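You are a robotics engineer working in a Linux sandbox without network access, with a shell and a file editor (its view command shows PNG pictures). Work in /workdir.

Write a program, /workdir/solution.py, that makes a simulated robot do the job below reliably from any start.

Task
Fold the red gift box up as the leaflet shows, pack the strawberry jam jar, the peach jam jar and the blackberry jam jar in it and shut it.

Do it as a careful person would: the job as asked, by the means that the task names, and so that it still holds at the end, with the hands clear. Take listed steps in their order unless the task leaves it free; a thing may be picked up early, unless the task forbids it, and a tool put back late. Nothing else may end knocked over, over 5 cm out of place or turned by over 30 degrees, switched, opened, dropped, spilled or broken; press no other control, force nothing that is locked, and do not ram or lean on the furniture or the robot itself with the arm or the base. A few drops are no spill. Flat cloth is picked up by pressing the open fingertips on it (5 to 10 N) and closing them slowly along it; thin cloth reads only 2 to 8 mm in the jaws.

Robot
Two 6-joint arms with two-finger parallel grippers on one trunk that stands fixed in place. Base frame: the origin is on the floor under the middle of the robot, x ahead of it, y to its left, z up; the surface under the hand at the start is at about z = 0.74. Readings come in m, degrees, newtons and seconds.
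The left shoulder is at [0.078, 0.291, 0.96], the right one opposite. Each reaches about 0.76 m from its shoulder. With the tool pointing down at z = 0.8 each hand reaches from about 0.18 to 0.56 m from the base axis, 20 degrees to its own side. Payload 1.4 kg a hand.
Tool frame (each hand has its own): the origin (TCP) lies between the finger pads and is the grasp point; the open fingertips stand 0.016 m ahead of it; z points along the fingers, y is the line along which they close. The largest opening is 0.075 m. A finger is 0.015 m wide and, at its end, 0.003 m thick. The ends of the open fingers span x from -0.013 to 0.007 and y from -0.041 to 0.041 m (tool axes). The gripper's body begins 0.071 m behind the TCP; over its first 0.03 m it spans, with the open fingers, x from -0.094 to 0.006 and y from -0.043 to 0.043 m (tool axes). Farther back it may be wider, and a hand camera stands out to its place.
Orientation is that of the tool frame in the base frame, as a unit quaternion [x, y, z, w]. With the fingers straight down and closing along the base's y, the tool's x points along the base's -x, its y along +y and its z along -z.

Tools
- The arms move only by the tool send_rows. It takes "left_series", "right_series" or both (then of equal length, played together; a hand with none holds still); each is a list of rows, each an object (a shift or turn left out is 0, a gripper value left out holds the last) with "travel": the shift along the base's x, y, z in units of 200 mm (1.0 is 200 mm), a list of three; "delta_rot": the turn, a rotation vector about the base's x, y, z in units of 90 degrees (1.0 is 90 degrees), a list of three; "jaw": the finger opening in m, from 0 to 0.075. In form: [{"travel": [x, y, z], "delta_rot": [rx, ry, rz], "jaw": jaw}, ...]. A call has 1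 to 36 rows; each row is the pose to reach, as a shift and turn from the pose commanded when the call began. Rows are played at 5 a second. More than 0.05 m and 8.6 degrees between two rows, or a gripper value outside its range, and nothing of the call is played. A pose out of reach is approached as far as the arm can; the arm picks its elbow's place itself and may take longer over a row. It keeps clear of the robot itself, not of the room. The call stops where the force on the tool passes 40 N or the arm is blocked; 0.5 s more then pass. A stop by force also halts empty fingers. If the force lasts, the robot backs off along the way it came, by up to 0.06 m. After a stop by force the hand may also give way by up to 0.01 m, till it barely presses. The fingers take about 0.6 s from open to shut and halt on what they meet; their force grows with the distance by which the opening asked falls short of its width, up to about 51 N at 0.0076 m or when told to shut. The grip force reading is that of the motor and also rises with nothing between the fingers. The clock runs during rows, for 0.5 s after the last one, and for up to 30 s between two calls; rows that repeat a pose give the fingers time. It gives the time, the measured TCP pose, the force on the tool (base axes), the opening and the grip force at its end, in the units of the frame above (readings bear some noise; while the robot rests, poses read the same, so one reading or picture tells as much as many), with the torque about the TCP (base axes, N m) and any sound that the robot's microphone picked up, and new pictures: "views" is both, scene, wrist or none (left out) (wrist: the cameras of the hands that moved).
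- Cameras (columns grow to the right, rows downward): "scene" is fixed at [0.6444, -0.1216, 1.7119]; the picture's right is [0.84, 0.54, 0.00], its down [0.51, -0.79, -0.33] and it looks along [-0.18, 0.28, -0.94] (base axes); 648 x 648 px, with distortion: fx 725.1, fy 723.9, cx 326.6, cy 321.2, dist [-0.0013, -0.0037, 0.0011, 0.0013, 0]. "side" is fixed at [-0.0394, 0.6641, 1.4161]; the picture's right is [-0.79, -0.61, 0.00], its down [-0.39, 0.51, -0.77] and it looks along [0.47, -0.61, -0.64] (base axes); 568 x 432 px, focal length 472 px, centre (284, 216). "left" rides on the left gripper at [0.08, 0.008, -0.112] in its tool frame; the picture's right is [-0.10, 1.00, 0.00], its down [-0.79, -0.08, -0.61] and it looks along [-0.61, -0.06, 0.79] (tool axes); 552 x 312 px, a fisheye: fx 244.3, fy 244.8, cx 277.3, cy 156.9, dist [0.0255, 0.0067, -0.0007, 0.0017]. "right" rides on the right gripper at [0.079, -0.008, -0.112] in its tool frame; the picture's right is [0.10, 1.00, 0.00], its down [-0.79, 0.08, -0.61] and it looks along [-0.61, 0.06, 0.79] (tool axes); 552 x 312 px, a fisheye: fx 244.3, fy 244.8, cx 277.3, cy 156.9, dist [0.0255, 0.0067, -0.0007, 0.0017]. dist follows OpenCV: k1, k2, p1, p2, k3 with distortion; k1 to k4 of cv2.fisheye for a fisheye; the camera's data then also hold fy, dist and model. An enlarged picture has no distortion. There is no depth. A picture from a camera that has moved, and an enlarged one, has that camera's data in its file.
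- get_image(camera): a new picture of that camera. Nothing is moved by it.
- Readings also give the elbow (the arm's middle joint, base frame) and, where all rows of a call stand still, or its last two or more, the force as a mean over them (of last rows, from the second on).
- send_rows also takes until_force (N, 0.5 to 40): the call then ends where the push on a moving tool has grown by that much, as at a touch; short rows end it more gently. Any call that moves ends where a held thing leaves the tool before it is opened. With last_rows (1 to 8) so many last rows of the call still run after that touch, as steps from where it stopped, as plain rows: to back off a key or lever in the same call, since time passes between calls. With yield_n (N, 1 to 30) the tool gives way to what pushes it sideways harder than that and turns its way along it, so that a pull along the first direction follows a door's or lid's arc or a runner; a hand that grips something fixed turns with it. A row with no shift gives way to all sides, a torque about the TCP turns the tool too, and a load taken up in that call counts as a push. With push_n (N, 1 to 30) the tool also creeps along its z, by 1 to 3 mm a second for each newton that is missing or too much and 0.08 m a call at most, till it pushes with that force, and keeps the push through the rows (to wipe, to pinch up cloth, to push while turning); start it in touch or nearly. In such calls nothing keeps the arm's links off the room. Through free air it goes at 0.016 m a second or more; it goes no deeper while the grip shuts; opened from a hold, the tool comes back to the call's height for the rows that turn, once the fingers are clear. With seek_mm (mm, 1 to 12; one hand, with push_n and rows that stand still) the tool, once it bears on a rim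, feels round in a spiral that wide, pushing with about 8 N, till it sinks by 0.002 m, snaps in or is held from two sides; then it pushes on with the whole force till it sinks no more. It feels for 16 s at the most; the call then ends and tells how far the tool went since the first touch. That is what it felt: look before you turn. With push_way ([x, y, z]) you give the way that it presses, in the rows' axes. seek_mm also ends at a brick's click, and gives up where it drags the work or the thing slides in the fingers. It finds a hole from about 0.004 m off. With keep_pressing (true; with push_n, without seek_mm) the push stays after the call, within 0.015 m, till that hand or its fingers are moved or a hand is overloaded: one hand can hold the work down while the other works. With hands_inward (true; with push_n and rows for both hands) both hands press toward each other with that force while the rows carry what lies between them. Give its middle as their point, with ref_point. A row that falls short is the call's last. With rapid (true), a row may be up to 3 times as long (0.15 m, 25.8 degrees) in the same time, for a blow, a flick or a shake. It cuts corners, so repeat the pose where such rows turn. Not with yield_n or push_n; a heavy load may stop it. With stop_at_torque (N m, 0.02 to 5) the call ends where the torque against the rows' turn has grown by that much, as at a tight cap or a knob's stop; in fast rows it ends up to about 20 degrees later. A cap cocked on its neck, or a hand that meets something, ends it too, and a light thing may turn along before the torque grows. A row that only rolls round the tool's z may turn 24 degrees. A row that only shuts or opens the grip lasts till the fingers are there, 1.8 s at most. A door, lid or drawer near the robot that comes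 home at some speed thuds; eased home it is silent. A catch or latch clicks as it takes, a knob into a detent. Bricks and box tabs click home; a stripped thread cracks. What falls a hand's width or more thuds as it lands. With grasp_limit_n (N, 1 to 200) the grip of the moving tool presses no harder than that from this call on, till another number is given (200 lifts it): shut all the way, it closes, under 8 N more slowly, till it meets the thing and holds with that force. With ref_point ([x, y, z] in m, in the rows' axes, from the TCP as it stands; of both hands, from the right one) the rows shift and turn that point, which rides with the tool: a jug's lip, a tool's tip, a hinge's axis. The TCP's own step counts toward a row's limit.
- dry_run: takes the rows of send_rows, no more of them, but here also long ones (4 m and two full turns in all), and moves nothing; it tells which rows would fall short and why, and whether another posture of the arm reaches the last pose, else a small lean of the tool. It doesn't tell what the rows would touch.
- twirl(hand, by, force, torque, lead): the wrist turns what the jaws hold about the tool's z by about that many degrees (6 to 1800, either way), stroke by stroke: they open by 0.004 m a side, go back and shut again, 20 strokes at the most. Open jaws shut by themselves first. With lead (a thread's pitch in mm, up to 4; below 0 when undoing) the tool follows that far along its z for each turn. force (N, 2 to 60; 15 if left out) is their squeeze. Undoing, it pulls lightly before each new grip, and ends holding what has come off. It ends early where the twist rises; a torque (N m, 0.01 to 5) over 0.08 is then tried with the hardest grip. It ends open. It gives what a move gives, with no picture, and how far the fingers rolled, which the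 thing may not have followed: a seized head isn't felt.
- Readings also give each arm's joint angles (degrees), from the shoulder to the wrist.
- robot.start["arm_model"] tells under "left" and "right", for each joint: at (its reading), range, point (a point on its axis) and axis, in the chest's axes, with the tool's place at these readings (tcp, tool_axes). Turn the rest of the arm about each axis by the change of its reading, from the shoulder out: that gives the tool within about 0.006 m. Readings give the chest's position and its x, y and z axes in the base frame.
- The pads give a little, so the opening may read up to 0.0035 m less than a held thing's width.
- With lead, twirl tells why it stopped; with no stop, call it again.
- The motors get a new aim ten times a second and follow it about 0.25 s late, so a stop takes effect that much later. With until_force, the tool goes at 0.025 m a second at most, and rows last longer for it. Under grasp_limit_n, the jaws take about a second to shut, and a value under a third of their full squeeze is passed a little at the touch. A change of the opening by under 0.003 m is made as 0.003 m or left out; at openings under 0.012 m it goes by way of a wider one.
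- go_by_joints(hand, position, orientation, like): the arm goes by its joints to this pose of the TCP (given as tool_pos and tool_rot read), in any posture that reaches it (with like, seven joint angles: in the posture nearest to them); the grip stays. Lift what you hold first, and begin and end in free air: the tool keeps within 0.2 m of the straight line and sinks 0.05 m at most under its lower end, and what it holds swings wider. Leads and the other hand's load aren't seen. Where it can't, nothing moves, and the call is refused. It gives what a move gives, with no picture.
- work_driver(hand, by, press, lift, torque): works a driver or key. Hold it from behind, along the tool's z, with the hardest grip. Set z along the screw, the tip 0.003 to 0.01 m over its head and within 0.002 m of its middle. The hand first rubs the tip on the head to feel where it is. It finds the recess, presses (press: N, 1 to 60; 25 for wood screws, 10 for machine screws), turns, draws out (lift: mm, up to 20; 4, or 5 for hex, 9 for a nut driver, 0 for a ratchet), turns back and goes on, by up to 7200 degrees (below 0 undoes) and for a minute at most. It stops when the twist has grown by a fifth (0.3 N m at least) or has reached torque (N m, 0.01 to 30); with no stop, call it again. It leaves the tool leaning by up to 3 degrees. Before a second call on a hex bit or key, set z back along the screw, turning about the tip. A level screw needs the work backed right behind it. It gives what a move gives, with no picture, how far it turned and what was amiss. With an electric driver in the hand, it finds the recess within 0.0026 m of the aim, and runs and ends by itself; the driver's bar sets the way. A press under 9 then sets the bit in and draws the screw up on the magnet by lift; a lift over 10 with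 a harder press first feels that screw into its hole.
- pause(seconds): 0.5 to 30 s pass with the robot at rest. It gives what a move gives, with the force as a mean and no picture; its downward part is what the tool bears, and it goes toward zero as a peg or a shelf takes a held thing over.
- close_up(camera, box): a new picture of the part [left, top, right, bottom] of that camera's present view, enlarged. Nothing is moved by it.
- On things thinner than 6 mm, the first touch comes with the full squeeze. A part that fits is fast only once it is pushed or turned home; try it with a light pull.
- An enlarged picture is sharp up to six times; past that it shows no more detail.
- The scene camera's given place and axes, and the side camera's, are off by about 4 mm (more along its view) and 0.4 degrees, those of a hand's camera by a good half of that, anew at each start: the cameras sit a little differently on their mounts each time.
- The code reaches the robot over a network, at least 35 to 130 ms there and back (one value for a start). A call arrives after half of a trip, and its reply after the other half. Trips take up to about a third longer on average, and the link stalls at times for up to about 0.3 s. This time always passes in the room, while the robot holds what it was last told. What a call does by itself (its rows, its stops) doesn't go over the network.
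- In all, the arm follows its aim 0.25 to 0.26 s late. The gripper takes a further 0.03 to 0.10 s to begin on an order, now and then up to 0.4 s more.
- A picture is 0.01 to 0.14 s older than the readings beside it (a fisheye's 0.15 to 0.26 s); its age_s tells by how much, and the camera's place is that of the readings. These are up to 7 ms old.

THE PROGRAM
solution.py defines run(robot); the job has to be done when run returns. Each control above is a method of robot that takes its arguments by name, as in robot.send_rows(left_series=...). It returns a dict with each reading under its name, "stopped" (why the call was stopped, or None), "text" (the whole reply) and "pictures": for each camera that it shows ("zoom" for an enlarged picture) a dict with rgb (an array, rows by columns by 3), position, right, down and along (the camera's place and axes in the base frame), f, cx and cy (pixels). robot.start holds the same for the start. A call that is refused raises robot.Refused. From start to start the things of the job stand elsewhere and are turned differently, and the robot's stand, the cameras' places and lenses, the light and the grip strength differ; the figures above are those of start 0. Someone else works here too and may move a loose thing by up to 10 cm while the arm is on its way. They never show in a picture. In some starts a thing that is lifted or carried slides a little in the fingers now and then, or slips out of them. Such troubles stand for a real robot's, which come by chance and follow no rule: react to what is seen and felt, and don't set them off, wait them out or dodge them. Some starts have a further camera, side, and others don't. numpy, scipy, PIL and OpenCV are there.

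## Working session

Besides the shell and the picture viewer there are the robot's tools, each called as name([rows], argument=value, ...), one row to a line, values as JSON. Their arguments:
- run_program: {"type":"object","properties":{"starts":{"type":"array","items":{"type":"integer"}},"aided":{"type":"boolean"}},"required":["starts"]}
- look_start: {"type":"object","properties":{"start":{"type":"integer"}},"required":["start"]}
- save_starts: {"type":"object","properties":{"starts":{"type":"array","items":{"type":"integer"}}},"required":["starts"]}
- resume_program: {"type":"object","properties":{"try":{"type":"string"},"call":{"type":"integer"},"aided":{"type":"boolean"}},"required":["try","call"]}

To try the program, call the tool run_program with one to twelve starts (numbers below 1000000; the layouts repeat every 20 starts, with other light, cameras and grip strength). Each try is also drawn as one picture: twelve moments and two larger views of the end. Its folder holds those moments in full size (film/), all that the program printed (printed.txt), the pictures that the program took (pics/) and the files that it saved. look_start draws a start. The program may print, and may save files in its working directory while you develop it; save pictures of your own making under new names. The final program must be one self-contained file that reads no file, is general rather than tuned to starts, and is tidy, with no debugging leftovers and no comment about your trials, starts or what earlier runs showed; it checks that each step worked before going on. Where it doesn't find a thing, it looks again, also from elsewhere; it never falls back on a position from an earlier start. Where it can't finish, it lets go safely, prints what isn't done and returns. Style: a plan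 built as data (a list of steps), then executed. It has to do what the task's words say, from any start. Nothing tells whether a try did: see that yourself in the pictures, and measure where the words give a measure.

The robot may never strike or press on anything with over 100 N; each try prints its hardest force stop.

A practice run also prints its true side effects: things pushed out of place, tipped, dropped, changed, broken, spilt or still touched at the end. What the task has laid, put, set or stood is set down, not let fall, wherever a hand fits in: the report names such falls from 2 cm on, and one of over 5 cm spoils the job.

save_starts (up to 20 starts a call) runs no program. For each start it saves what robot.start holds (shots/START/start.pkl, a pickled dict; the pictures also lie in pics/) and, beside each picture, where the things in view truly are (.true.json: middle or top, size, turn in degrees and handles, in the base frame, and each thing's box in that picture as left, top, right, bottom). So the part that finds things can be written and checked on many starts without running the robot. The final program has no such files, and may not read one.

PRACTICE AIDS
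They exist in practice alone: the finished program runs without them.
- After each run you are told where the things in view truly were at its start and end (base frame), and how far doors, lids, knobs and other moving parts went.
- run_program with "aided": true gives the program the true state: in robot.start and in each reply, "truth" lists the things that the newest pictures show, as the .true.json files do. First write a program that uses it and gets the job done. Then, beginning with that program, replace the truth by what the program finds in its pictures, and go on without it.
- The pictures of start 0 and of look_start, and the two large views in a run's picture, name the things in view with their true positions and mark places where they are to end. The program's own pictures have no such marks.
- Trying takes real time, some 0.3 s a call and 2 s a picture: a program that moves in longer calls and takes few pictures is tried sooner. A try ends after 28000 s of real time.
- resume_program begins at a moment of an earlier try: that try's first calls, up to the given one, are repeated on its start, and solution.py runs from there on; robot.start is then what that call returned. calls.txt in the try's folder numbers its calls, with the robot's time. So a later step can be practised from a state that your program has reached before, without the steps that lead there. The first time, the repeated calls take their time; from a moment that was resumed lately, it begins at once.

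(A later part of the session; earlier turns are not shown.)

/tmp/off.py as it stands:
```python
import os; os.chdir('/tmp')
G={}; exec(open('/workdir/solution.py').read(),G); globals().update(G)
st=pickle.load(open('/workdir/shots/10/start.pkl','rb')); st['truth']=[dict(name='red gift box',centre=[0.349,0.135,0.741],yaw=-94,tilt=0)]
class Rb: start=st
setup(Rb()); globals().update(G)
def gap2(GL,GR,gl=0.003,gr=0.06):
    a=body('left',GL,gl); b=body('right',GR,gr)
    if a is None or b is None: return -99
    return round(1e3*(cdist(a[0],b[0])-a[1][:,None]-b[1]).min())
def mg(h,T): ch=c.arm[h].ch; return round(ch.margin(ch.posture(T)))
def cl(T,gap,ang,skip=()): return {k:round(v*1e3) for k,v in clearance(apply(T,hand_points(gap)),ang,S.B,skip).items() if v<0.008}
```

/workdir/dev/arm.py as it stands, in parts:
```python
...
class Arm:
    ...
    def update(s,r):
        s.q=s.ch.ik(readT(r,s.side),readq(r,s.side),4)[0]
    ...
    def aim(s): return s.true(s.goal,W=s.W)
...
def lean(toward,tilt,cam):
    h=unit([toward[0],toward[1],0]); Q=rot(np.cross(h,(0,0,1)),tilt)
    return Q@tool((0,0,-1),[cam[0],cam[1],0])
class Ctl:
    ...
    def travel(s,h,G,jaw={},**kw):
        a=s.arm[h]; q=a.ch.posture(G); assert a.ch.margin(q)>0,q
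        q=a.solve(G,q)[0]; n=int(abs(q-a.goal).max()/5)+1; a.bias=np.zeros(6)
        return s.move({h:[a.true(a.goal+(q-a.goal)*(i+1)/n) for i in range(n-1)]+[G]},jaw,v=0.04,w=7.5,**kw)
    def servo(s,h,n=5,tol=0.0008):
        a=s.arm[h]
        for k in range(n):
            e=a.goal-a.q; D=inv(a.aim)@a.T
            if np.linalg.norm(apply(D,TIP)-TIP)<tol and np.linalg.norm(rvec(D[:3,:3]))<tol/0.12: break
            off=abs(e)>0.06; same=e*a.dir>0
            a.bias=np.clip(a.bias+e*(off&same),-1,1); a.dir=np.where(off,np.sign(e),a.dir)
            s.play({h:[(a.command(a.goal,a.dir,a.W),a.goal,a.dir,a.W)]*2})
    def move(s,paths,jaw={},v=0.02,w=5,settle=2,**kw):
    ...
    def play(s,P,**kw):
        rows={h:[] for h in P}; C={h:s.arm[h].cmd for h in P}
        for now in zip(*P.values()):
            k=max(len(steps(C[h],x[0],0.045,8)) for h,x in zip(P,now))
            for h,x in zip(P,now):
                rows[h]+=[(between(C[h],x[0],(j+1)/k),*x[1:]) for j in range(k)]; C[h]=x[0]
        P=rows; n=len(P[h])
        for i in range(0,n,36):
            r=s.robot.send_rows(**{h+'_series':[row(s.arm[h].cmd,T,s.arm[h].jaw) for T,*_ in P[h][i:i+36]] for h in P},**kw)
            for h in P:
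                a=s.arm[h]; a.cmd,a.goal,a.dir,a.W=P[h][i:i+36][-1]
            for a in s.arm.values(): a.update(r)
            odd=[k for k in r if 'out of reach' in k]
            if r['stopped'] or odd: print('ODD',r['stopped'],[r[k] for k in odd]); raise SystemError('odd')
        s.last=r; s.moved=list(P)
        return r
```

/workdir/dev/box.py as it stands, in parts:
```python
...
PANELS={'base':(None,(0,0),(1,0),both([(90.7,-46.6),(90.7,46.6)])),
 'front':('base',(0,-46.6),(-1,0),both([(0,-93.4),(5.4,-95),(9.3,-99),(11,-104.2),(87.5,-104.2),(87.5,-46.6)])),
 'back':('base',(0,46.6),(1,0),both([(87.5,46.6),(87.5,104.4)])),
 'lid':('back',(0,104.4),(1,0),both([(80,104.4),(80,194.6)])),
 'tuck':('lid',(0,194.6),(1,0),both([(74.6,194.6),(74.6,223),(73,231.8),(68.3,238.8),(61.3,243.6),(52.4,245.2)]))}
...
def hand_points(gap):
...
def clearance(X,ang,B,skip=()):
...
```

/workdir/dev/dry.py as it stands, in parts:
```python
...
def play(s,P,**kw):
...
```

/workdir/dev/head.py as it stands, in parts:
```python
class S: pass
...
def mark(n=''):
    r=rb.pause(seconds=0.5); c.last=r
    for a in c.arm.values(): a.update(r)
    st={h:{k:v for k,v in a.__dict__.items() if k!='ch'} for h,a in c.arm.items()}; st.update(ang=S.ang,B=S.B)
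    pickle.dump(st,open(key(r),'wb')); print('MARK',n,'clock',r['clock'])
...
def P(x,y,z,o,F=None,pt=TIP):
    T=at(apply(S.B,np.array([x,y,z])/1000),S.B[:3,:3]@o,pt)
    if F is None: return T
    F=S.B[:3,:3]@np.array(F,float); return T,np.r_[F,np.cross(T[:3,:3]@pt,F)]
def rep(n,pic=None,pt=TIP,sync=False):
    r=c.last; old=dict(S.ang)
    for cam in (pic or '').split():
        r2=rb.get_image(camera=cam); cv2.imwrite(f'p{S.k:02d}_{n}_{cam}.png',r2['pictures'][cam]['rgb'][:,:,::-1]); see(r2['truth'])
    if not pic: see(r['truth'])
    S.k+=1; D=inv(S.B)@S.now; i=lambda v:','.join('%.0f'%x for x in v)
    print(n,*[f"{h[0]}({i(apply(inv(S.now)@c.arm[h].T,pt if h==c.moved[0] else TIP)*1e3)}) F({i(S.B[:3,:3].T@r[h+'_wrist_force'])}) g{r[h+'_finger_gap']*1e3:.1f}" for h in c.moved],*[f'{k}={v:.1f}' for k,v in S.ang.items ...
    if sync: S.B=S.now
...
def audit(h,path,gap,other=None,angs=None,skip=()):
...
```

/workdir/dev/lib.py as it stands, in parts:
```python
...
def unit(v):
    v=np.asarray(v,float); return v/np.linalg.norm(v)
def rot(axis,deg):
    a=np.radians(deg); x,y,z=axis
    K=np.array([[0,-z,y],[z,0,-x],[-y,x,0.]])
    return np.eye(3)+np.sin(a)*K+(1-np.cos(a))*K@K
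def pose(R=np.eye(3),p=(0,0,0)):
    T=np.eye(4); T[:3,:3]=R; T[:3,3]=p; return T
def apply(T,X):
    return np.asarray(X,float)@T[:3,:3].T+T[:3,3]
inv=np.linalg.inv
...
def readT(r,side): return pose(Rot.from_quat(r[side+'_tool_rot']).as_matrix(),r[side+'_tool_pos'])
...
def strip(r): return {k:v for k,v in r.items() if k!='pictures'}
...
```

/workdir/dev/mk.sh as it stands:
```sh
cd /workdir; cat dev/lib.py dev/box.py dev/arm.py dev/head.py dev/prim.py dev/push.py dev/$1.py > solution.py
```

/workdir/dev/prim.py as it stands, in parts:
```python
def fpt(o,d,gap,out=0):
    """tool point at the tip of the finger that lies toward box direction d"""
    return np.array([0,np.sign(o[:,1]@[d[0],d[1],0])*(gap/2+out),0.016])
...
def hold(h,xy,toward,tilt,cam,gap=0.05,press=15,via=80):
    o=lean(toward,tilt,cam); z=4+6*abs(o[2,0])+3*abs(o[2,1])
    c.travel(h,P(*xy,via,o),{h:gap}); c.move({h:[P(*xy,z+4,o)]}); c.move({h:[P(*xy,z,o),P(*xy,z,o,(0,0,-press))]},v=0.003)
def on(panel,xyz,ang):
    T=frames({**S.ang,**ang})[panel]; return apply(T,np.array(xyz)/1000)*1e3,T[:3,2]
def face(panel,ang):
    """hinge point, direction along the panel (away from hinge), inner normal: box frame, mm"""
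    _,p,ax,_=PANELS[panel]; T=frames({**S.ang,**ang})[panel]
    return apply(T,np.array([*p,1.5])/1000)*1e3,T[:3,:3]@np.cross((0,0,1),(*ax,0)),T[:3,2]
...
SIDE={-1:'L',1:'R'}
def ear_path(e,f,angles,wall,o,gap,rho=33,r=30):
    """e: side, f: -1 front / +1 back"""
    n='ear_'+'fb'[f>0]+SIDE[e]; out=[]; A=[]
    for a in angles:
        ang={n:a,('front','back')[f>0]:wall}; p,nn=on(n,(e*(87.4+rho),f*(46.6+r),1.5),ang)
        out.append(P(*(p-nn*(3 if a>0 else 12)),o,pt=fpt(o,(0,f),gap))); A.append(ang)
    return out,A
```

resume_program(try="044_start10", call=118, aided=true)

```text
start 10: the program ran to its end; ended at 375 s after 54 calls; force stops 0; side effects: gift is still touched; picture: runs/046_start10/film.png
truly, at the start (base frame, m): red gift box middle [0.349, 0.135, 0.741], turned -94.0 degrees; strawberry jam jar middle [0.284, -0.252, 0.761], turned -77.0 degrees; red gift box inside top [0.353, 0.135, 0.743], turned -94.0 degrees; peach jam jar middle [0.357, -0.235, 0.761], turned -77.0 degrees; blackberry jam jar middle [0.43, -0.218, 0.761], turned -77.0 degrees; tasting jar tray middle [0.357, -0.235, 0.746], turned -77.0 degrees; red gift box front wall middle [0.274, 0.14, 0.741], turned to 0.0 degrees (shut 90.0, open 0.0); red gift box right front ear middle [0.268, 0.033, 0.741], turned to -0.0 degrees (shut 90.0, open 0.0); red gift box right outer wall middle [0.341, 0.015, 0.741], turned to -0.0 degrees (shut 90.0, open 0.0); red gift box right inner wall middle [0.336, -0.049, 0.741], turned to -0.0 degrees (shut 90.0, open 0.0); red gift box back wall middle [0.425, 0.13, 0.741], turned to -0.0 degrees (shut 90.0, open 0.0); red gift box right wall top middle [0.338, -0.017, 0.741], turned to -0.0 degrees (shut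 90.0, open 0.0); red gift box right back ear middle [0.415, 0.022, 0.741], turned to 0.0 degrees (shut 90.0, open 0.0); red gift box left front ear middle [0.283, 0.247, 0.741], turned to -0.0 degrees (shut 90.0, open 0.0); red gift box left outer wall middle [0.358, 0.255, 0.741], turned to -0.0 degrees (shut 90.0, open 0.0); red gift box left back ear middle [0.43, 0.237, 0.741], turned to 0.0 degrees (shut 90.0, open 0.0)
truly, at the end (base frame, m): red gift box middle [0.385, 0.129, 0.741], turned -82.0 degrees; strawberry jam jar middle [0.284, -0.252, 0.761], turned -77.0 degrees; red gift box inside top [0.389, 0.129, 0.743], turned -82.0 degrees; peach jam jar middle [0.357, -0.235, 0.761], turned -77.0 degrees; blackberry jam jar middle [0.43, -0.218, 0.761], turned -77.0 degrees; red gift box right front ear middle [0.343, 0.015, 0.767], turned to -1.0 degrees (shut 90.0, open 0.0); red gift box right outer wall middle [0.402, 0.01, 0.742], turned to 0.1 degrees (shut 90.0, open 0.0); red gift box left inner wall middle [0.36, 0.309, 0.752], turned to 19.6 degrees (shut 90.0, open 0.0); red gift box front wall middle [0.328, 0.121, 0.768], turned to 67.7 degrees (shut 90.0, open 0.0); red gift box left wall top middle [0.364, 0.28, 0.742], turned to 0.7 degrees (shut 90.0, open 0.0); red gift box right back ear middle [0.459, 0.031, 0.766], turned to -1.2 degrees (shut 90.0, open 0.0); red gift box right wall top middle [0.406, -0.022, 0.742], turned to -0.7 degrees (shut 90.0, open 0.0); red gift box back wall middle [0.444, 0.137, 0.768], turned to 63.4 degrees (shut 90.0, open 0.0); red gift box left outer wall middle [0.369, 0.248, 0.742], turned to 0.3 degrees (shut 90.0, open 0.0); red gift box left front ear middle [0.333, 0.217, 0.774], turned to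 69.1 degrees (shut 90.0, open 0.0); red gift box left back ear middle [0.429, 0.243, 0.766], turned to -1.3 degrees (shut 90.0, open 0.0)
truly, parts that move: red gift box front wall turns from 90 (shut) to 0 (open) degrees: 0 at the start, 0 to 72.7 on the way, 67.7 at the end; red gift box right front ear turns from 90 (shut) to 0 (open) degrees: -0 at the start, -1.1 to -0 on the way, -1 at the end; red gift box right outer wall turns from 90 (shut) to 0 (open) degrees: -0 at the start, -0.2 to 0.3 on the way, 0.1 at the end; red gift box right inner wall turns from 90 (shut) to 0 (open) degrees: -0 at the start, -0 to 54.6 on the way, 20 at the end; red gift box back wall turns from 90 (shut) to 0 (open) degrees: -0 at the start, -0 to 79.5 on the way, 63.4 at the end; red gift box right wall top turns from 90 (shut) to 0 (open) degrees: -0 at the start, -0.7 to -0 on the way, -0.7 at the end; red gift box right back ear turns from 90 (shut) to 0 (open) degrees: 0 at the start, -1.3 to 0 on the way, -1.2 at the end; red gift box left front ear turns from 90 (shut) to 0 (open) degrees: -0 at the start, -1.1 to 134.8 on the way, 69.1 at the end
press l(-154,-5,4) F(1,-2,16) g71.6 box -0,-0,0,1,0 
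squeeze l(-154,-3,4) F(-2,-2,18) g58.1 back=78.6 topL=-0.6 innerL=0.7 box -6,1,1,2,0 
roll52 S6.9 l(-153,-5,4) F(-3,-2,16) g55.1 topL=0.7 innerL=52.3 box -6,1,0,2,0 
open l(-154,-5,7) F(3,1,-2) g74.9 outerL=0.7 topL=4.8 innerL=22.3 box -6,2,1,4,3 
up l(-192,-1,105) F(2,3,-0) g74.9 back=74.8 topL=0.8 innerL=19.6 box -7,-1,1,1,0 
press l(152,-5,7) F(-1,-1,17) g71.6 back=71.7 lid=0.1 tuck=18.4 box 0,0,-0,1,0 
squeeze l(155,-5,6) F(1,0,18) g59.1 box 5,0,-0,2,0 
roll52 S9.0 l(154,-5,5) F(-4,-2,19) g54.5 innerR=54.6 box 5,-1,-0,2,0 
open l(157,-4,6) F(-1,-0,-2) g74.9 topR=-0.7 innerR=20.0 box 5,-1,-0,2,0 
up l(197,-4,105) F(-5,-3,0) g74.9 box -0,-0,-0,2,0 
MARK  clock 332.8
hold r(55,-7,4) F(2,-2,12) g41.9 box -0,-0,-0,1,0 
MARK  clock 343.1
behind l(-114,41,22) F(-1,-4,3) g41.9 back=63.4 ear_bL=-12.5 box -0,-0,-0,1,0 
a40 l(-106,14,32) F(-2,3,-2) g41.9 ear_bL=-1.3 box -0,-0,-0,1,0 
a85 l(-85,2,35) F(-1,3,-2) g41.9 box -0,-0,-0,1,0 
a145 l(-55,12,34) F(-2,-3,2) g41.9 box -0,-0,-0,1,0 
out l(-166,-1,73) F(1,-1,-2) g41.9 box -0,-0,-0,1,0 
behind l(-123,-52,21) F(-1,0,3) g41.9 box -0,-0,-0,1,0 
a40 l(-116,-24,32) F(-1,-5,2) g42.2 front=72.7 ear_fL=34.9 box -0,-0,-0,1,0 
a85 l(-100,-3,33) F(-1,-3,1) g41.9 ear_fL=78.3 box -0,-0,-0,1,0 
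a145 l(-68,-9,32) F(-2,3,-1) g41.9 front=68.5 ear_fL=134.8 box -0,-0,-0,1,0 
out l(-164,-1,74) F(2,-1,-2) g41.9 front=67.7 ear_fL=69.1 box -0,-0,-0,1,0 
MARK  clock 375.2
```

```bash
cd /workdir; grep pause runs/046_start10/calls.txt | tail -3; cat > /tmp/f7.py <<'E'
exec(open('/tmp/off.py').read())
import itertools
S.ang.update(front=76,back=75,tuck=20,innerL=20,innerR=20)
Bs=[pose(rot((0,0,1),-84),(.386,y,.74)) for y in (.10,.21)]
res=[]
for gap in (0,0.042):
  HP=hand_points(gap)[::3]
  for ln,az,psi in itertools.product((25,35,45,55),(-10,10,30),range(-180,180,30)):
    m=[];k={}
    for h,e in (('left',-1),('right',1)):
        D=lambda a:np.array([-e*np.cos(np.radians(a)),np.sin(np.radians(a))]); o=lean(D(az),ln,D(az+180+psi))
        for S.B in Bs:
            path,A=ear_path(e,1,(0,45,90,140),77,o,gap); m+=[mg(h,T) for T in (path[0],path[-1])]
    if min(m)<6: continue
    for T,a in zip(path,A):
        X=apply(T,HP); d=clearance(X,{**S.ang,**a},S.B,[n for n in PANELS if n not in ('back','lid','wingR','front','ear_fR','innerR','tuck')]+[]); 
        Y=apply(inv(S.B),X); d['table']=Y[Y[:,0]>0.23,2].min()-0.035
        for n in d: k[n]=min(k.get(n,99),round(d[n]*1e3))
    res.append((min(k.values()),gap,ln,az,psi,min(m),{n:v for n,v in k.items() if v<12}))
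for r in sorted(res,key=lambda r:-r[0])[:14]: print(r)
E
python3 /tmp/f7.py | sed "s/'//g"
```

```text
151 332.8 s pause
155 343.1 s pause
172 375.2 s pauseTraceback (most recent call last):
  File "/tmp/f7.py", line 17, in <module>
    Y=apply(inv(S.B),X); d['table']=Y[Y[:,0]>0.23,2].min()-0.035
                                    ~~~~~~~~~~~~~~~~~~~~^^
    return umr_minimum(a, axis, None, out, keepdims, initial, where)
ValueError: zero-size array to reduction operation minimum which has no identity
```

```bash
cd /workdir; sed -i "s/Y\[Y\[:,0\]>0.23,2\].min()-0.035/np.r_[Y[Y[:,0]>0.23,2],1].min()-0.035/" /tmp/f7.py; python3 /tmp/f7.py | sed "s/'//g"
```

```text
(5, 0, 45, 30, -30, 21, {wingR: 5})
(2, 0, 35, 30, 120, 17, {table: 7, wingR: 2})
(2, 0, 55, 30, 90, 34, {table: 3, back: 10, wingR: 2})
(2, 0.042, 45, 30, -30, 20, {front: 6, ear_fR: 2, wingR: 5})
(1, 0, 25, 10, 150, 9, {lid: 9, wingR: 1})
(1, 0.042, 25, 10, 150, 9, {table: 4, wingR: 1})
(0, 0, 25, 30, 120, 18, {wingR: 0})
(0, 0, 45, 30, 30, 39, {lid: 0, tuck: 5, wingR: 0})
(0, 0, 55, 10, 90, 33, {back: 0, lid: 5, wingR: 0})
(0, 0, 55, 30, 60, 34, {back: 10, wingR: 0})
(0, 0.042, 25, 30, 120, 18, {table: 5, wingR: 0})
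(0, 0.042, 45, 30, 30, 37, {back: 9, lid: 0, tuck: 8, wingR: 0})
(-1, 0, 25, -10, 150, 22, {back: 1, lid: 3, wingR: -1})
(-1, 0, 25, 10, 0, 33, {lid: -1, tuck: -1, wingR: -1})
```

```bash
cd /workdir; sed -i "s/(0,45,90,140),77/eval(sys.argv[1]),77/; s/^import itertools/import itertools,sys/; s/(-10,10,30),range/(-15,0,15,30),range/; s/\[:14\]/[:10]/" /tmp/f7.py; sed -i "s/        for n in d: k/        if a['ear_bR']==0: d['ear']=clearance(X,{**S.ang,**a},S.B,[n for n in PANELS if n!='ear_bR'])['ear_bR']+0.006\n&/" /tmp/f7.py; (python3 /tmp/f7.py "(0,30)" > /tmp/o1 & python3 /tmp/f7.py "(60,100,140)" > /tmp/o2; wait); cat /tmp/o1 /tmp/o2| sed "s/'//g"
```

```text
(8, 0, 35, 0, 120, 33, {table: 10, wingR: 8, ear: 8})
(8, 0, 45, 0, 90, 27, {ear: 8})
(8, 0, 55, 0, 90, 17, {ear: 8})
(8, 0.042, 55, 15, 30, 33, {wingR: 8, ear: 11})
(8, 0.042, 55, 30, 30, 32, {ear: 8})
(7, 0, 35, 15, 120, 39, {table: 10, wingR: 8, ear: 7})
(7, 0, 55, 0, 60, 19, {wingR: 7, ear: 8})
(6, 0, 25, 15, 150, 10, {wingR: 6, ear: 7})
(6, 0, 45, 15, 90, 43, {ear: 6})
(6, 0, 55, 30, 60, 34, {ear: 6})
(19, 0, 35, 30, -30, 25, {})
(19, 0, 45, 30, -30, 22, {})
(17, 0.042, 25, 15, -30, 10, {})
(17, 0.042, 45, 15, 0, 30, {})
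(16, 0.042, 25, 30, -30, 29, {})
(14, 0, 25, 30, -30, 29, {})
(13, 0.042, 45, 30, 0, 29, {})
(12, 0.042, 35, 15, 0, 36, {})
(10, 0.042, 35, 30, -30, 25, {ear_fR: 10})
(9, 0.042, 25, 0, 0, 24, {lid: 11, wingR: 9})
```

```bash
cd /workdir; python3 - <<'E'
s=open('dev/prim.py').read()
s=s[:s.index("def ear_path")]+'''def ear_path(e,f,angles,wall,rho=31,r=30):
    """e: side, f: -1 front / +1 back"""
    n='ear_'+'fb'[f>0]+SIDE[e]; out=[]; A=[]; D=lambda a:np.array([-e*np.cos(np.radians(a)),np.sin(np.radians(a))])
    for a in angles:
        ang={n:a,('front','back')[f>0]:wall}; p,nn=on(n,(e*(87.4+rho),f*(46.6+r),1.5),ang)
        az,cam=(np.interp(a,[20,80],v) for v in ([5,25],[275,185])) if f>0 else (5,185)
        out.append(P(*(p-nn*(5 if a>0 else 16)),lean(D(az),45,D(cam)))); A.append(ang)
    return out,A
def ears(h,e,fs=(1,-1)):
    for f in fs:
        w=('front','back')[f>0]
        p0,_=ear_path(e,f,(0,),S.ang[w]); path,A=ear_path(e,f,np.arange(5,156,15),76)
        far=p0[0]@pose(p=(0,0,-0.05)); audit(h,[far]+p0+path,0,angs=[{},{}]+A,skip=[k for k in A[0] if 'ear' in k])
        c.travel(h,far,{h:0},grasp_limit_n=10); c.move({h:p0}); rep('behind')
        c.move({h:path[:3]},v=0.008); rep('a35'); c.move({h:path[3:7]},v=0.008); rep('a95'); c.move({h:path[7:]},v=0.008); rep('a155')
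        o=S.B[:3,:3].T@path[-1][:3,:3]; c.move({h:[P(e*75,0,33,o),P(e*125,0,40,o),P(e*165,0,75,o)]}); rep('out','scene',sync=True)
'''
open('dev/prim.py','w').write(s)
E
cat > dev/e18.py <<'E'
def away(h,e):
    a=c.arm[h]; c.move({h:[a.aim,pose(a.aim[:3,:3],a.aim[:3,3]+[0,0,0.09])]}); c.move({h:[pose(a.aim[:3,:3],a.aim[:3,3]+S.B[:3,0]*e*0.1)]})
def main():
    ears('left',-1); mark()
    away('right',1); d=unit([0.4,1]); hold('left',(-55,0),d,35,-d,0.042,11,via=100); rep('hold')
    ears('right',1); mark()
E
sh dev/mk.sh e18; python3 dev/dry.py 343.1
```

```text
dry ok, calls 29
  check left {'wingL': (-1, 5), 'joints': (31, 8), 'arms': (36, 12), 'mount': (129, 5)}
  check left {'front': (7, 12), 'joints': (21, 0), 'arms': (52, 12), 'mount': (76, 0)}
  check right {'wingR': (-1, 5), 'joints': (45, 0), 'arms': (35, 12), 'mount': (190, 4)}
  check right {'front': (8, 12), 'joints': (46, 0), 'arms': (50, 12), 'mount': (133, 1)}
```

```bash
cd /workdir; cat > /tmp/f8.py <<'E'
exec(open('/tmp/off.py').read())
S.B=pose(rot((0,0,1),-84),(.386,.12,.74)); S.ang.update(front=76,back=75,tuck=20,innerL=20,innerR=20); e=1
D=lambda a:np.array([-e*np.cos(np.radians(a)),np.sin(np.radians(a))])
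for K in ([(5,275,45),(20,265,52),(30,230,52),(30,185,45)],[(5,275,45),(25,280,50),(35,245,50),(30,185,45)],[(5,275,45),(25,290,50),(40,260,50),(35,200,45)],[(5,275,45),(25,290,50),(40,290,50),(45,280,50)]):
    out=[]
    for a in range(5,156,15):
        az,cam,ln=(np.interp(a,[10,40,70,110],v) for v in zip(*K)); ang={'ear_bR':a,'back':76}; p,nn=on('ear_bR',(118.4,76.6,1.5),ang)
        T=P(*(p-5*nn),lean(D(az),ln,D(cam))); X=apply(T,hand_points(0)); d=clearance(X,{**S.ang,**ang},S.B,['ear_bR']); d.pop('table'); k=min(d,key=d.get)
        Y=apply(inv(S.B),X); out.append('%s%.0f/%.0f'%(k[:5],d[k]*1e3,np.r_[Y[Y[:,0]>0.23,2],1].min()*1e3))
    print(*out)
E
python3 /tmp/f8.py
```

```text
wingR17/98 wingR18/100 wingR15/93 wingR6/75 wingR11/44 wingR20/47 back28/55 back26/65 back23/65 back19/75 back13/1000
wingR17/98 wingR20/74 wingR21/78 wingR10/124 wingR12/155 wingR13/52 back27/59 back26/65 back23/65 back19/75 back13/1000
wingR17/98 wingR21/71 wingR26/58 wingR17/89 wingR15/149 wingR12/188 wingR23/58 back27/67 back25/69 back20/1000 back14/1000
wingR17/98 wingR21/71 wingR26/58 wingR25/77 wingR21/89 wingR19/139 wingR15/155 wingR16/174 wingR9/1000 wingR2/1000 wingR-1/1000
```

```bash
cd /workdir; python3 - <<'E'
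s=open('dev/prim.py').read()
s=s.replace("az,cam=(np.interp(a,[20,80],v) for v in ([5,25],[275,185])) if f>0 else (5,185)","az,cam,ln=(np.interp(a,[10,40,70,110],v) for v in ([5,25,37,32],[275,283,250,190],[45,50,50,45])) if f>0 else (5,185,45)")
s=s.replace("lean(D(az),45,D(cam))","lean(D(az),ln,D(cam))")
open('dev/prim.py','w').write(s)
E
sh dev/mk.sh e18; python3 dev/dry.py 343.1
```

```text
dry ok, calls 29
  check left {'joints': (27, 9), 'arms': (32, 12), 'mount': (91, 6)}
check tight before report 3 {'leftarms': 0}
  check left {'front': (7, 12), 'joints': (21, 0), 'arms': (52, 12), 'mount': (76, 0)}
  check right {'joints': (45, 0), 'arms': (30, 12), 'mount': (141, 6)}
check tight before report 14 {'rightarms': -1}
  check right {'front': (8, 12), 'joints': (46, 0), 'arms': (50, 12), 'mount': (133, 1)}
```

resume_program(try="046_start10", call=155, aided=true)

```text
start 10: the program ran to its end; ended at 426 s after 35 calls; force stops 0; side effects: gift is still touched; picture: runs/047_start10/film.png
truly, at the start (base frame, m): red gift box middle [0.349, 0.135, 0.741], turned -94.0 degrees; strawberry jam jar middle [0.284, -0.252, 0.761], turned -77.0 degrees; red gift box inside top [0.353, 0.135, 0.743], turned -94.0 degrees; peach jam jar middle [0.357, -0.235, 0.761], turned -77.0 degrees; blackberry jam jar middle [0.43, -0.218, 0.761], turned -77.0 degrees; tasting jar tray middle [0.357, -0.235, 0.746], turned -77.0 degrees; red gift box front wall middle [0.274, 0.14, 0.741], turned to 0.0 degrees (shut 90.0, open 0.0); red gift box right front ear middle [0.268, 0.033, 0.741], turned to -0.0 degrees (shut 90.0, open 0.0); red gift box right outer wall middle [0.341, 0.015, 0.741], turned to -0.0 degrees (shut 90.0, open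 0.0); red gift box right inner wall middle [0.336, -0.049, 0.741], turned to -0.0 degrees (shut 90.0, open 0.0); red gift box back wall middle [0.425, 0.13, 0.741], turned to -0.0 degrees (shut 90.0, open 0.0); red gift box right wall top middle [0.338, -0.017, 0.741], turned to -0.0 degrees (shut 90.0, open 0.0); red gift box right back ear middle [0.415, 0.022, 0.741], turned to 0.0 degrees (shut 90.0, open 0.0); red gift box left front ear middle [0.283, 0.247, 0.741], turned to -0.0 degrees (shut 90.0, open 0.0); red gift box left outer wall middle [0.358, 0.255, 0.741], turned to -0.0 degrees (shut 90.0, open 0.0); red gift box left back ear middle [0.43, 0.237, 0.741], turned to 0.0 degrees (shut 90.0, open 0.0)
truly, at the end (base frame, m): red gift box middle [0.387, 0.129, 0.741], turned -82.0 degrees; strawberry jam jar middle [0.284, -0.252, 0.761], turned -77.0 degrees; red gift box inside top [0.391, 0.129, 0.743], turned -82.0 degrees; peach jam jar middle [0.357, -0.235, 0.761], turned -77.0 degrees; blackberry jam jar middle [0.43, -0.218, 0.761], turned -77.0 degrees; red gift box left front ear middle [0.332, 0.219, 0.774], turned to 59.9 degrees (shut 90.0, open 0.0); red gift box left outer wall middle [0.371, 0.248, 0.742], turned to 0.2 degrees (shut 90.0, open 0.0); red gift box right inner wall middle [0.412, -0.052, 0.751], turned to 20.1 degrees (shut 90.0, open 0.0); red gift box front wall middle [0.329, 0.121, 0.767], turned to 64.9 degrees (shut 90.0, open 0.0); red gift box left back ear middle [0.43, 0.243, 0.767], turned to -1.3 degrees (shut 90.0, open 0.0); red gift box right wall top middle [0.408, -0.022, 0.742], turned to -0.7 degrees (shut 90.0, open 0.0); red gift box back wall middle [0.444, 0.136, 0.768], turned to 66.7 degrees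 (shut 90.0, open 0.0); red gift box left wall top middle [0.366, 0.28, 0.742], turned to 0.7 degrees (shut 90.0, open 0.0); red gift box right outer wall middle [0.403, 0.01, 0.742], turned to 0.1 degrees (shut 90.0, open 0.0); red gift box right front ear middle [0.359, 0.03, 0.774], turned to 71.1 degrees (shut 90.0, open 0.0); red gift box right back ear middle [0.439, 0.041, 0.774], turned to 70.1 degrees (shut 90.0, open 0.0)
truly, parts that move: red gift box front wall turns from 90 (shut) to 0 (open) degrees: 0 at the start, 0 to 77.4 on the way, 64.9 at the end; red gift box right front ear turns from 90 (shut) to 0 (open) degrees: -0 at the start, -1.1 to 137.9 on the way, 71.1 at the end; red gift box right outer wall turns from 90 (shut) to 0 (open) degrees: -0 at the start, -0.2 to 0.3 on the way, 0.1 at the end; red gift box right inner wall turns from 90 (shut) to 0 (open) degrees: -0 at the start, -0 to 54.6 on the way, 20.1 at the end; red gift box back wall turns from 90 (shut) to 0 (open) degrees: -0 at the start, -0 to 82.6 on the way, 66.7 at the end; red gift box right wall top turns from 90 (shut) to 0 (open) degrees: -0 at the start, -0.7 to -0 on the way, -0.7 at the end; red gift box right back ear turns from 90 (shut) to 0 (open) degrees: 0 at the start, -1.3 to 136.4 on the way, 70.1 at the end; red gift box left front ear turns from 90 (shut) to 0 (open) degrees: -0 at the start, -1.1 to 142.8 on the way, 59.9 at the end
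  check left {'joints': (27, 9), 'arms': (32, 12), 'mount': (91, 6)}
behind l(-131,66,19) F(-4,1,3) g0.0 ear_bL=-10.2 box 1,2,-1,1,0 
a35 l(-117,35,31) F(-2,3,-2) g0.0 ear_bL=-1.4 box 1,2,-1,1,0 
a95 l(-92,18,36) F(0,4,-2) g0.0 box 1,2,-1,1,0 
a155 l(-64,33,33) F(-2,-3,1) g0.0 box 1,2,-1,1,0 
out l(-166,-8,75) F(2,-1,-3) g0.0 box 1,2,-1,1,0 
  check left {'front': (7, 12), 'joints': (20, 0), 'arms': (50, 12), 'mount': (82, 0)}
behind l(-118,-77,21) F(-2,-0,3) g0.0 box -0,0,0,1,0 
a35 l(-116,-56,30) F(-0,-4,0) g0.0 front=72.4 ear_fL=26.0 box -0,0,0,1,0 
a95 l(-95,-26,35) F(-2,-4,2) g0.0 ear_fL=85.2 box -0,0,0,1,0 
a155 l(-65,-35,32) F(-1,3,-2) g0.0 front=68.9 ear_fL=142.8 box -0,0,0,1,0 
out l(-166,0,74) F(1,-0,-2) g0.0 ear_fL=73.9 box -0,0,0,1,0 
MARK  clock 378.4
hold l(-56,1,8) F(-1,-0,14) g41.9 ear_fL=64.7 box -0,-1,0,1,0 
  check right {'joints': (45, 0), 'arms': (30, 12), 'mount': (140, 6)}
behind r(122,68,24) F(2,-5,2) g0.0 ear_bR=0.3 box -1,0,1,1,0 
a35 r(124,39,29) F(0,4,-3) g0.0 back=82.6 ear_bR=28.5 box -1,0,1,1,0 
a95 r(100,25,35) F(2,-0,-2) g0.0 ear_bR=75.3 box -1,0,1,1,0 
a155 r(69,31,28) F(4,-4,2) g0.0 back=66.5 ear_bR=136.4 box -1,0,1,1,0 
out r(168,-6,72) F(-1,4,-1) g0.0 ear_bR=70.1 box -1,0,1,1,0 
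  check right {'front': (8, 12), 'joints': (48, 0), 'arms': (49, 12), 'mount': (137, 1)}
behind r(119,-73,24) F(2,-3,1) g0.0 box -0,0,-0,1,0 
a35 r(117,-53,30) F(1,-8,2) g0.0 front=77.4 ear_fL=60.0 ear_fR=21.7 box -0,0,-0,1,0 
a95 r(99,-30,31) F(4,-5,2) g0.0 ear_fR=77.0 box -0,0,-0,1,0 
a155 r(64,-33,32) F(-2,4,-1) g0.0 front=64.9 ear_fR=137.9 box -0,0,-0,1,0 
out r(166,-2,74) F(-2,1,-2) g0.0 ear_fR=71.1 box -0,0,-0,1,0 
MARK  clock 426.0
```

```bash
cd /workdir
sed -i 's/(5 if a>0 else 16)/(5 if a>0 else 25)/' dev/prim.py
cat >> dev/prim.py <<'E'
def roll_pose(e,outer,fold,ln,gap,lap=20,off=0,psi=30):
    n='inner'+SIDE[e]; top=max(0,(fold-20)/2) if fold<120 else np.interp(fold,[120,180],[50,90])
    ang={'outer'+SIDE[e]:outer,'top'+SIDE[e]:top,n:fold-top}; p,u,nn=face(n,ang); o=rot((0,e,0),ln)@lean((0,1),psi,(0,-1))
    d=np.array([e*np.sin(np.radians(ln)),0,np.cos(np.radians(ln))]); k=np.array([e*d[2],0,-e*d[0]]); edge=p+u*58-1.5*nn
    back=d-0.17*k; th=outer+fold
    tip=edge-lap*back+2.5*k if back@nn>0 else edge-lap*u+k*np.interp(th,[110,150],[2.5,0])
    return P(*(tip+off*k),o,pt=fpt(o,(-e,0),gap)),ang,tip,o
E
cat > dev/e19.py <<'E'
def main():
    h='right'; e=1; pt=lambda o,g:fpt(o,(-e,0),g); skip=['innerR']
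    G,_,tip,o=roll_pose(e,0,20,30,0,lap=15,off=5)
    c.travel(h,G@pose(p=(0,0,-0.05)),{h:0},grasp_limit_n=10); c.move({h:[G@pose(p=(0,0,-0.02))]}); c.servo(h); c.move({h:[G]},v=0.008); rep('under')
    for b0,b1,g in ((0,15,0),(20,40,0),(45,65,0.042),(70,92,0.042)):
        path=[roll_pose(e,b,np.interp(b,[0,15],[30,42]),30,g,lap=np.interp(b,[0,15],[17,22]))[0] for b in np.linspace(b0,b1,4)]
        c.move({h:path},{h:g},v=0.008,grasp_limit_n=200); rep(f'b{b1}',pt=pt(o,g))
    mark()
    for f,ln in ((60,27),(75,24),(90,20),(105,17),(120,13)):
        G,_,tip,o=roll_pose(e,92,f,ln,0.042,lap=22); c.move({h:[G]},v=0.006); rep(f'f{f}',pt=pt(o,0.042))
    mark()
    for g,z,ln in ((0.036,32,10),(0.029,28,6),(0.022,26,3),(0.015,25,0),(0.008,25,0)):
        o=rot((0,e,0),ln)@lean((0,1),30,(0,-1)); c.move({h:[P(e*91.5,0,z-g*1e3*np.sin(np.radians(ln)),o,pt=fpt(o,(e,0),g))]},{h:g},v=0.004,settle=3); rep(f'g{g}',pt=pt(o,g))
    c.move({h:[c.arm[h].aim]},{h:0},grasp_limit_n=30,settle=5); rep('squeeze','right'); print(c.last['text'][:0]); mark()
    c.move({h:[c.arm[h].aim]},{h:0.03},grasp_limit_n=200,settle=3); rep('open'); c.move({h:[c.arm[h].aim@pose(p=(0,0,-0.07))]}); rep('out','scene right'); mark()
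E
sh dev/mk.sh e19; python3 dev/dry.py 426.0;  grep pause runs/047_start10/calls.txt | tail -2
```

```text
dry ok, calls 20

170 378.4 s pause
190 426.0 s pause
```

resume_program(try="047_start10", call=190, aided=true)

```text
start 10: the program ran to its end; ended at 464 s after 22 calls; force stops 0; side effects: gift is still touched; gift right roll is still touched; gift right inner is still touched; picture: runs/048_start10/film.png
truly, at the start (base frame, m): red gift box middle [0.349, 0.135, 0.741], turned -94.0 degrees; strawberry jam jar middle [0.284, -0.252, 0.761], turned -77.0 degrees; red gift box inside top [0.353, 0.135, 0.743], turned -94.0 degrees; peach jam jar middle [0.357, -0.235, 0.761], turned -77.0 degrees; blackberry jam jar middle [0.43, -0.218, 0.761], turned -77.0 degrees; tasting jar tray middle [0.357, -0.235, 0.746], turned -77.0 degrees; red gift box front wall middle [0.274, 0.14, 0.741], turned to 0.0 degrees (shut 90.0, open 0.0); red gift box right front ear middle [0.268, 0.033, 0.741], turned to -0.0 degrees (shut 90.0, open 0.0); red gift box right outer wall middle [0.341, 0.015, 0.741], turned to -0.0 degrees (shut 90.0, open 0.0); red gift box right inner wall middle [0.336, -0.049, 0.741], turned to -0.0 degrees (shut 90.0, open 0.0); red gift box back wall middle [0.425, 0.13, 0.741], turned to -0.0 degrees (shut 90.0, open 0.0); red gift box right wall top middle [0.338, -0.017, 0.741], turned to -0.0 degrees (shut 90.0, open 0.0); red gift box right back ear middle [0.415, 0.022, 0.741], turned to 0.0 degrees (shut 90.0, open 0.0); red gift box left front ear middle [0.283, 0.247, 0.741], turned to -0.0 degrees (shut 90.0, open 0.0); red gift box left outer wall middle [0.358, 0.255, 0.741], turned to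 -0.0 degrees (shut 90.0, open 0.0); red gift box left back ear middle [0.43, 0.237, 0.741], turned to 0.0 degrees (shut 90.0, open 0.0)
truly, at the end (base frame, m): red gift box middle [0.388, 0.129, 0.741], turned -82.0 degrees; strawberry jam jar middle [0.284, -0.252, 0.761], turned -77.0 degrees; red gift box inside top [0.392, 0.129, 0.743], turned -82.0 degrees; peach jam jar middle [0.357, -0.235, 0.761], turned -77.0 degrees; blackberry jam jar middle [0.43, -0.218, 0.761], turned -77.0 degrees; red gift box right wall top middle [0.396, 0.071, 0.794], turned to 5.3 degrees (shut 90.0, open 0.0); red gift box right inner wall middle [0.393, 0.092, 0.776], turned to 99.8 degrees (shut 90.0, open 0.0); red gift box right outer wall middle [0.398, 0.054, 0.766], turned to 121.4 degrees (shut 90.0, open 0.0); red gift box left front ear middle [0.32, 0.218, 0.773], turned to 60.0 degrees (shut 90.0, open 0.0); red gift box left outer wall middle [0.371, 0.248, 0.742], turned to 0.2 degrees (shut 90.0, open 0.0); red gift box right front ear middle [0.339, 0.051, 0.768], turned to 149.3 degrees (shut 90.0, open 0.0); red gift box right back ear middle [0.457, 0.068, 0.768], turned to 149.4 degrees (shut 90.0, open 0.0); red gift box front wall middle [0.321, 0.119, 0.761], turned to 43.6 degrees (shut 90.0, open 0.0); red gift box left back ear middle [0.439, 0.245, 0.76], turned to -1.2 degrees (shut 90.0, open 0.0); red gift box left wall top middle [0.366, 0.28, 0.742], turned to 0.7 degrees (shut 90.0, open 0.0); red gift box back wall middle [0.455, 0.138, 0.761], turned to 43.3 degrees (shut 90.0, open 0.0)
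truly, parts that move: red gift box front wall turns from 90 (shut) to 0 (open) degrees: 0 at the start, 0 to 77.4 on the way, 43.6 at the end; red gift box right front ear turns from 90 (shut) to 0 (open) degrees: -0 at the start, -1.1 to 156.4 on the way, 149.3 at the end; red gift box right outer wall turns from 90 (shut) to 0 (open) degrees: -0 at the start, -0 to 121.7 on the way, 121.4 at the end; red gift box right inner wall turns from 90 (shut) to 0 (open) degrees: -0 at the start, -0 to 99.8 on the way, 99.8 at the end; red gift box back wall turns from 90 (shut) to 0 (open) degrees: -0 at the start, -0 to 82.6 on the way, 43.3 at the end; red gift box right wall top turns from 90 (shut) to 0 (open) degrees: -0 at the start, -0.7 to 13.8 on the way, 5.3 at the end; red gift box right back ear turns from 90 (shut) to 0 (open) degrees: 0 at the start, -1.3 to 156 on the way, 149.4 at the end; red gift box left front ear turns from 90 (shut) to 0 (open) degrees: -0 at the start, -1.1 to 142.8 on the way, 60 at the end
under r(211,-0,3) F(1,-3,2) g0.0 box -0,0,-0,1,0 
b15 r(184,-2,42) F(2,-1,-3) g0.0 outerR=5.4 topR=8.3 innerR=44.2 box -0,0,-0,1,0 
b40 r(155,-2,73) F(3,0,-3) g0.0 outerR=26.7 topR=10.7 innerR=47.8 box -0,0,-0,1,0 
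b65 r(115,-2,93) F(4,-4,1) g42.2 ear_bR=71.6 outerR=55.6 box -0,0,-0,1,0 
b92 r(67,-1,92) F(5,-4,1) g42.2 ear_fR=87.6 ear_bR=87.7 outerR=86.5 topR=9.7 innerR=45.1 box -0,0,-0,1,0 
MARK  clock 448.1
f60 r(56,-1,85) F(4,-4,2) g42.2 ear_fR=92.5 ear_bR=92.7 outerR=91.4 topR=12.0 innerR=50.6 box -0,0,-0,1,0 
f75 r(50,-1,79) F(4,-4,2) g42.2 ear_fR=100.0 ear_bR=100.8 outerR=94.4 topR=13.8 innerR=55.0 box -0,0,-0,1,0 
f90 r(46,-1,75) F(6,-6,5) g42.2 ear_fR=107.0 ear_bR=108.7 outerR=97.4 topR=13.3 innerR=57.3 box -0,0,-0,1,0 
f105 r(43,-1,73) F(5,-7,8) g42.2 front=63.8 back=65.0 ear_fR=113.6 ear_bR=115.3 outerR=99.3 innerR=58.0 box -0,0,-0,1,0 
f120 r(40,-0,70) F(6,-7,10) g42.2 front=61.9 back=63.0 ear_fR=123.2 ear_bR=125.1 outerR=102.3 innerR=58.5 box -0,0,-0,1,0 
MARK  clock 456.4
g0.036 r(36,0,63) F(5,-9,12) g36.3 front=56.1 back=55.9 ear_fR=152.8 ear_bR=152.5 outerR=113.4 topR=8.9 innerR=54.2 box -0,0,-0,1,0 
g0.029 r(39,1,59) F(3,-8,12) g29.0 front=51.0 back=50.7 ear_fR=156.4 ear_bR=155.2 outerR=117.6 topR=9.5 innerR=55.2 box -0,0,-0,1,0 
g0.022 r(43,0,55) F(3,-7,10) g22.4 front=47.2 back=47.1 ear_bR=156.0 outerR=120.1 topR=10.2 innerR=59.2 box 0,1,-0,1,0 
g0.015 r(48,1,53) F(3,-7,10) g15.5 front=44.4 back=44.3 outerR=121.7 topR=10.6 innerR=69.5 box 0,1,-0,1,0 
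ODD stopped in row 3 (right hand): the held thing left the tool; the commanded pose is now the measured one []
ABORT
```

```bash
cd /workdir
python3 - <<'E'
s=open('dev/prim.py').read()
s=s.replace("top=max(0,(fold-20)/2) if fold<120 else np.interp(fold,[120,180],[50,90])","top=np.interp(fold,[20,55,140,180],[0,10,14,90])")
open('dev/prim.py','w').write(s)
s=open('dev/arm.py').read()
s=s.replace("""            odd=[k for k in r if 'out of reach' in k]
""","""            odd=[k for k in r if 'out of reach' in k]
            if r['stopped'] and 'left the tool' in r['stopped']:
                print('(left the tool)')
                for h in P: s.arm[h].cmd=readT(r,h)
                k=i+int(r['stopped'].split('row ')[1].split()[0].strip(':'))-1
                return s.play({h:P[h][min(k,n-1):] for h in P},**kw)
""")
open('dev/arm.py','w').write(s)
E
cat > dev/e19.py <<'E'
def main():
    h='right'; e=1; pt=lambda o,g:fpt(o,(-e,0),g); skip=['innerR']
    G,_,tip,o=roll_pose(e,0,20,30,0,lap=15,off=5)
    c.travel(h,G@pose(p=(0,0,-0.05)),{h:0},grasp_limit_n=10); c.move({h:[G@pose(p=(0,0,-0.02))]}); c.servo(h); c.move({h:[G]},v=0.008); rep('under')
    for bs,g in (((0,3,6,15,25,35),0),((45,55),0.03),((65,75,86),0.06)):
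        path=[roll_pose(e,b,np.interp(b,[0,6],[32,55]),30,g,lap=np.interp(b,[0,15],[17,22]))[0] for b in bs]
        c.move({h:path},{h:g},v=0.008,grasp_limit_n=200); rep(f'b{bs[-1]}',pt=pt(o,g))
    for f,ln in ((70,27),(85,22),(100,17),(115,12),(130,8)):
        G,_,tip,o=roll_pose(e,88,f,ln,0.06,lap=21); c.move({h:[G]},v=0.006); rep(f'f{f}',pt=pt(o,0.06))
    mark()
    for g,x,z,ln in ((0.046,tip[0],tip[2],6),(0.033,59.5,42,4),(0.023,69,34,2),(0.015,77,28,0),(0.008,83,24,0)):
        o=rot((0,e,0),ln)@lean((0,1),30,(0,-1)); c.move({h:[P(e*x,0,z,o,pt=pt(o,g))]},{h:g},v=0.004,settle=3); rep(f'g{g}',pt=pt(o,g))
    c.move({h:[c.arm[h].aim]},{h:0},grasp_limit_n=30,settle=5); rep('squeeze','right'); mark()
    c.move({h:[c.arm[h].aim]},{h:0.03},grasp_limit_n=200,settle=3); rep('open'); c.move({h:[c.arm[h].aim@pose(p=(0,0,-0.07))]}); rep('out','scene right'); mark()
E
sh dev/mk.sh e19; python3 dev/dry.py 426.0; grep -o "'sound[a-z]*'\|heard\|microphone" -r runs/04[0-8]*/calls.txt | head -3; python3 -c "
import pickle; s=pickle.load(open('shots/10/start.pkl','rb')); print(list(s))"
```

```text
dry ok, calls 19

['stopped', 'text', 'clock', 'left_tool_pos', 'left_tool_rot', 'left_wrist_force', 'left_torque', 'left_finger_gap', 'left_grasp_force', 'left_joint angles', 'left_elbow', 'right_tool_pos', 'right_tool_rot', 'right_wrist_force', 'right_torque', 'right_finger_gap', 'right_grasp_force', 'right_joint angles', 'right_elbow', 'chest position', 'chest axes', 'pictures', 'arm_model']
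```

```bash
cd /workdir; python3 - <<'E'
s=open('dev/arm.py').read()
s=s.replace("""            odd=[k for k in r if 'out of reach' in k]
""","""            odd=[k for k in r if 'out of reach' in k]
            for k in r:
                if not k.startswith(('left_','right_','chest','arm_m')) and k not in ('stopped','text','clock','pictures','truth'): print('   KEY',k,str(r[k])[:150])
""")
open('dev/arm.py','w').write(s)
E
sh dev/mk.sh e19; python3 dev/dry.py 426.0
```

```text
dry ok, calls 19
```

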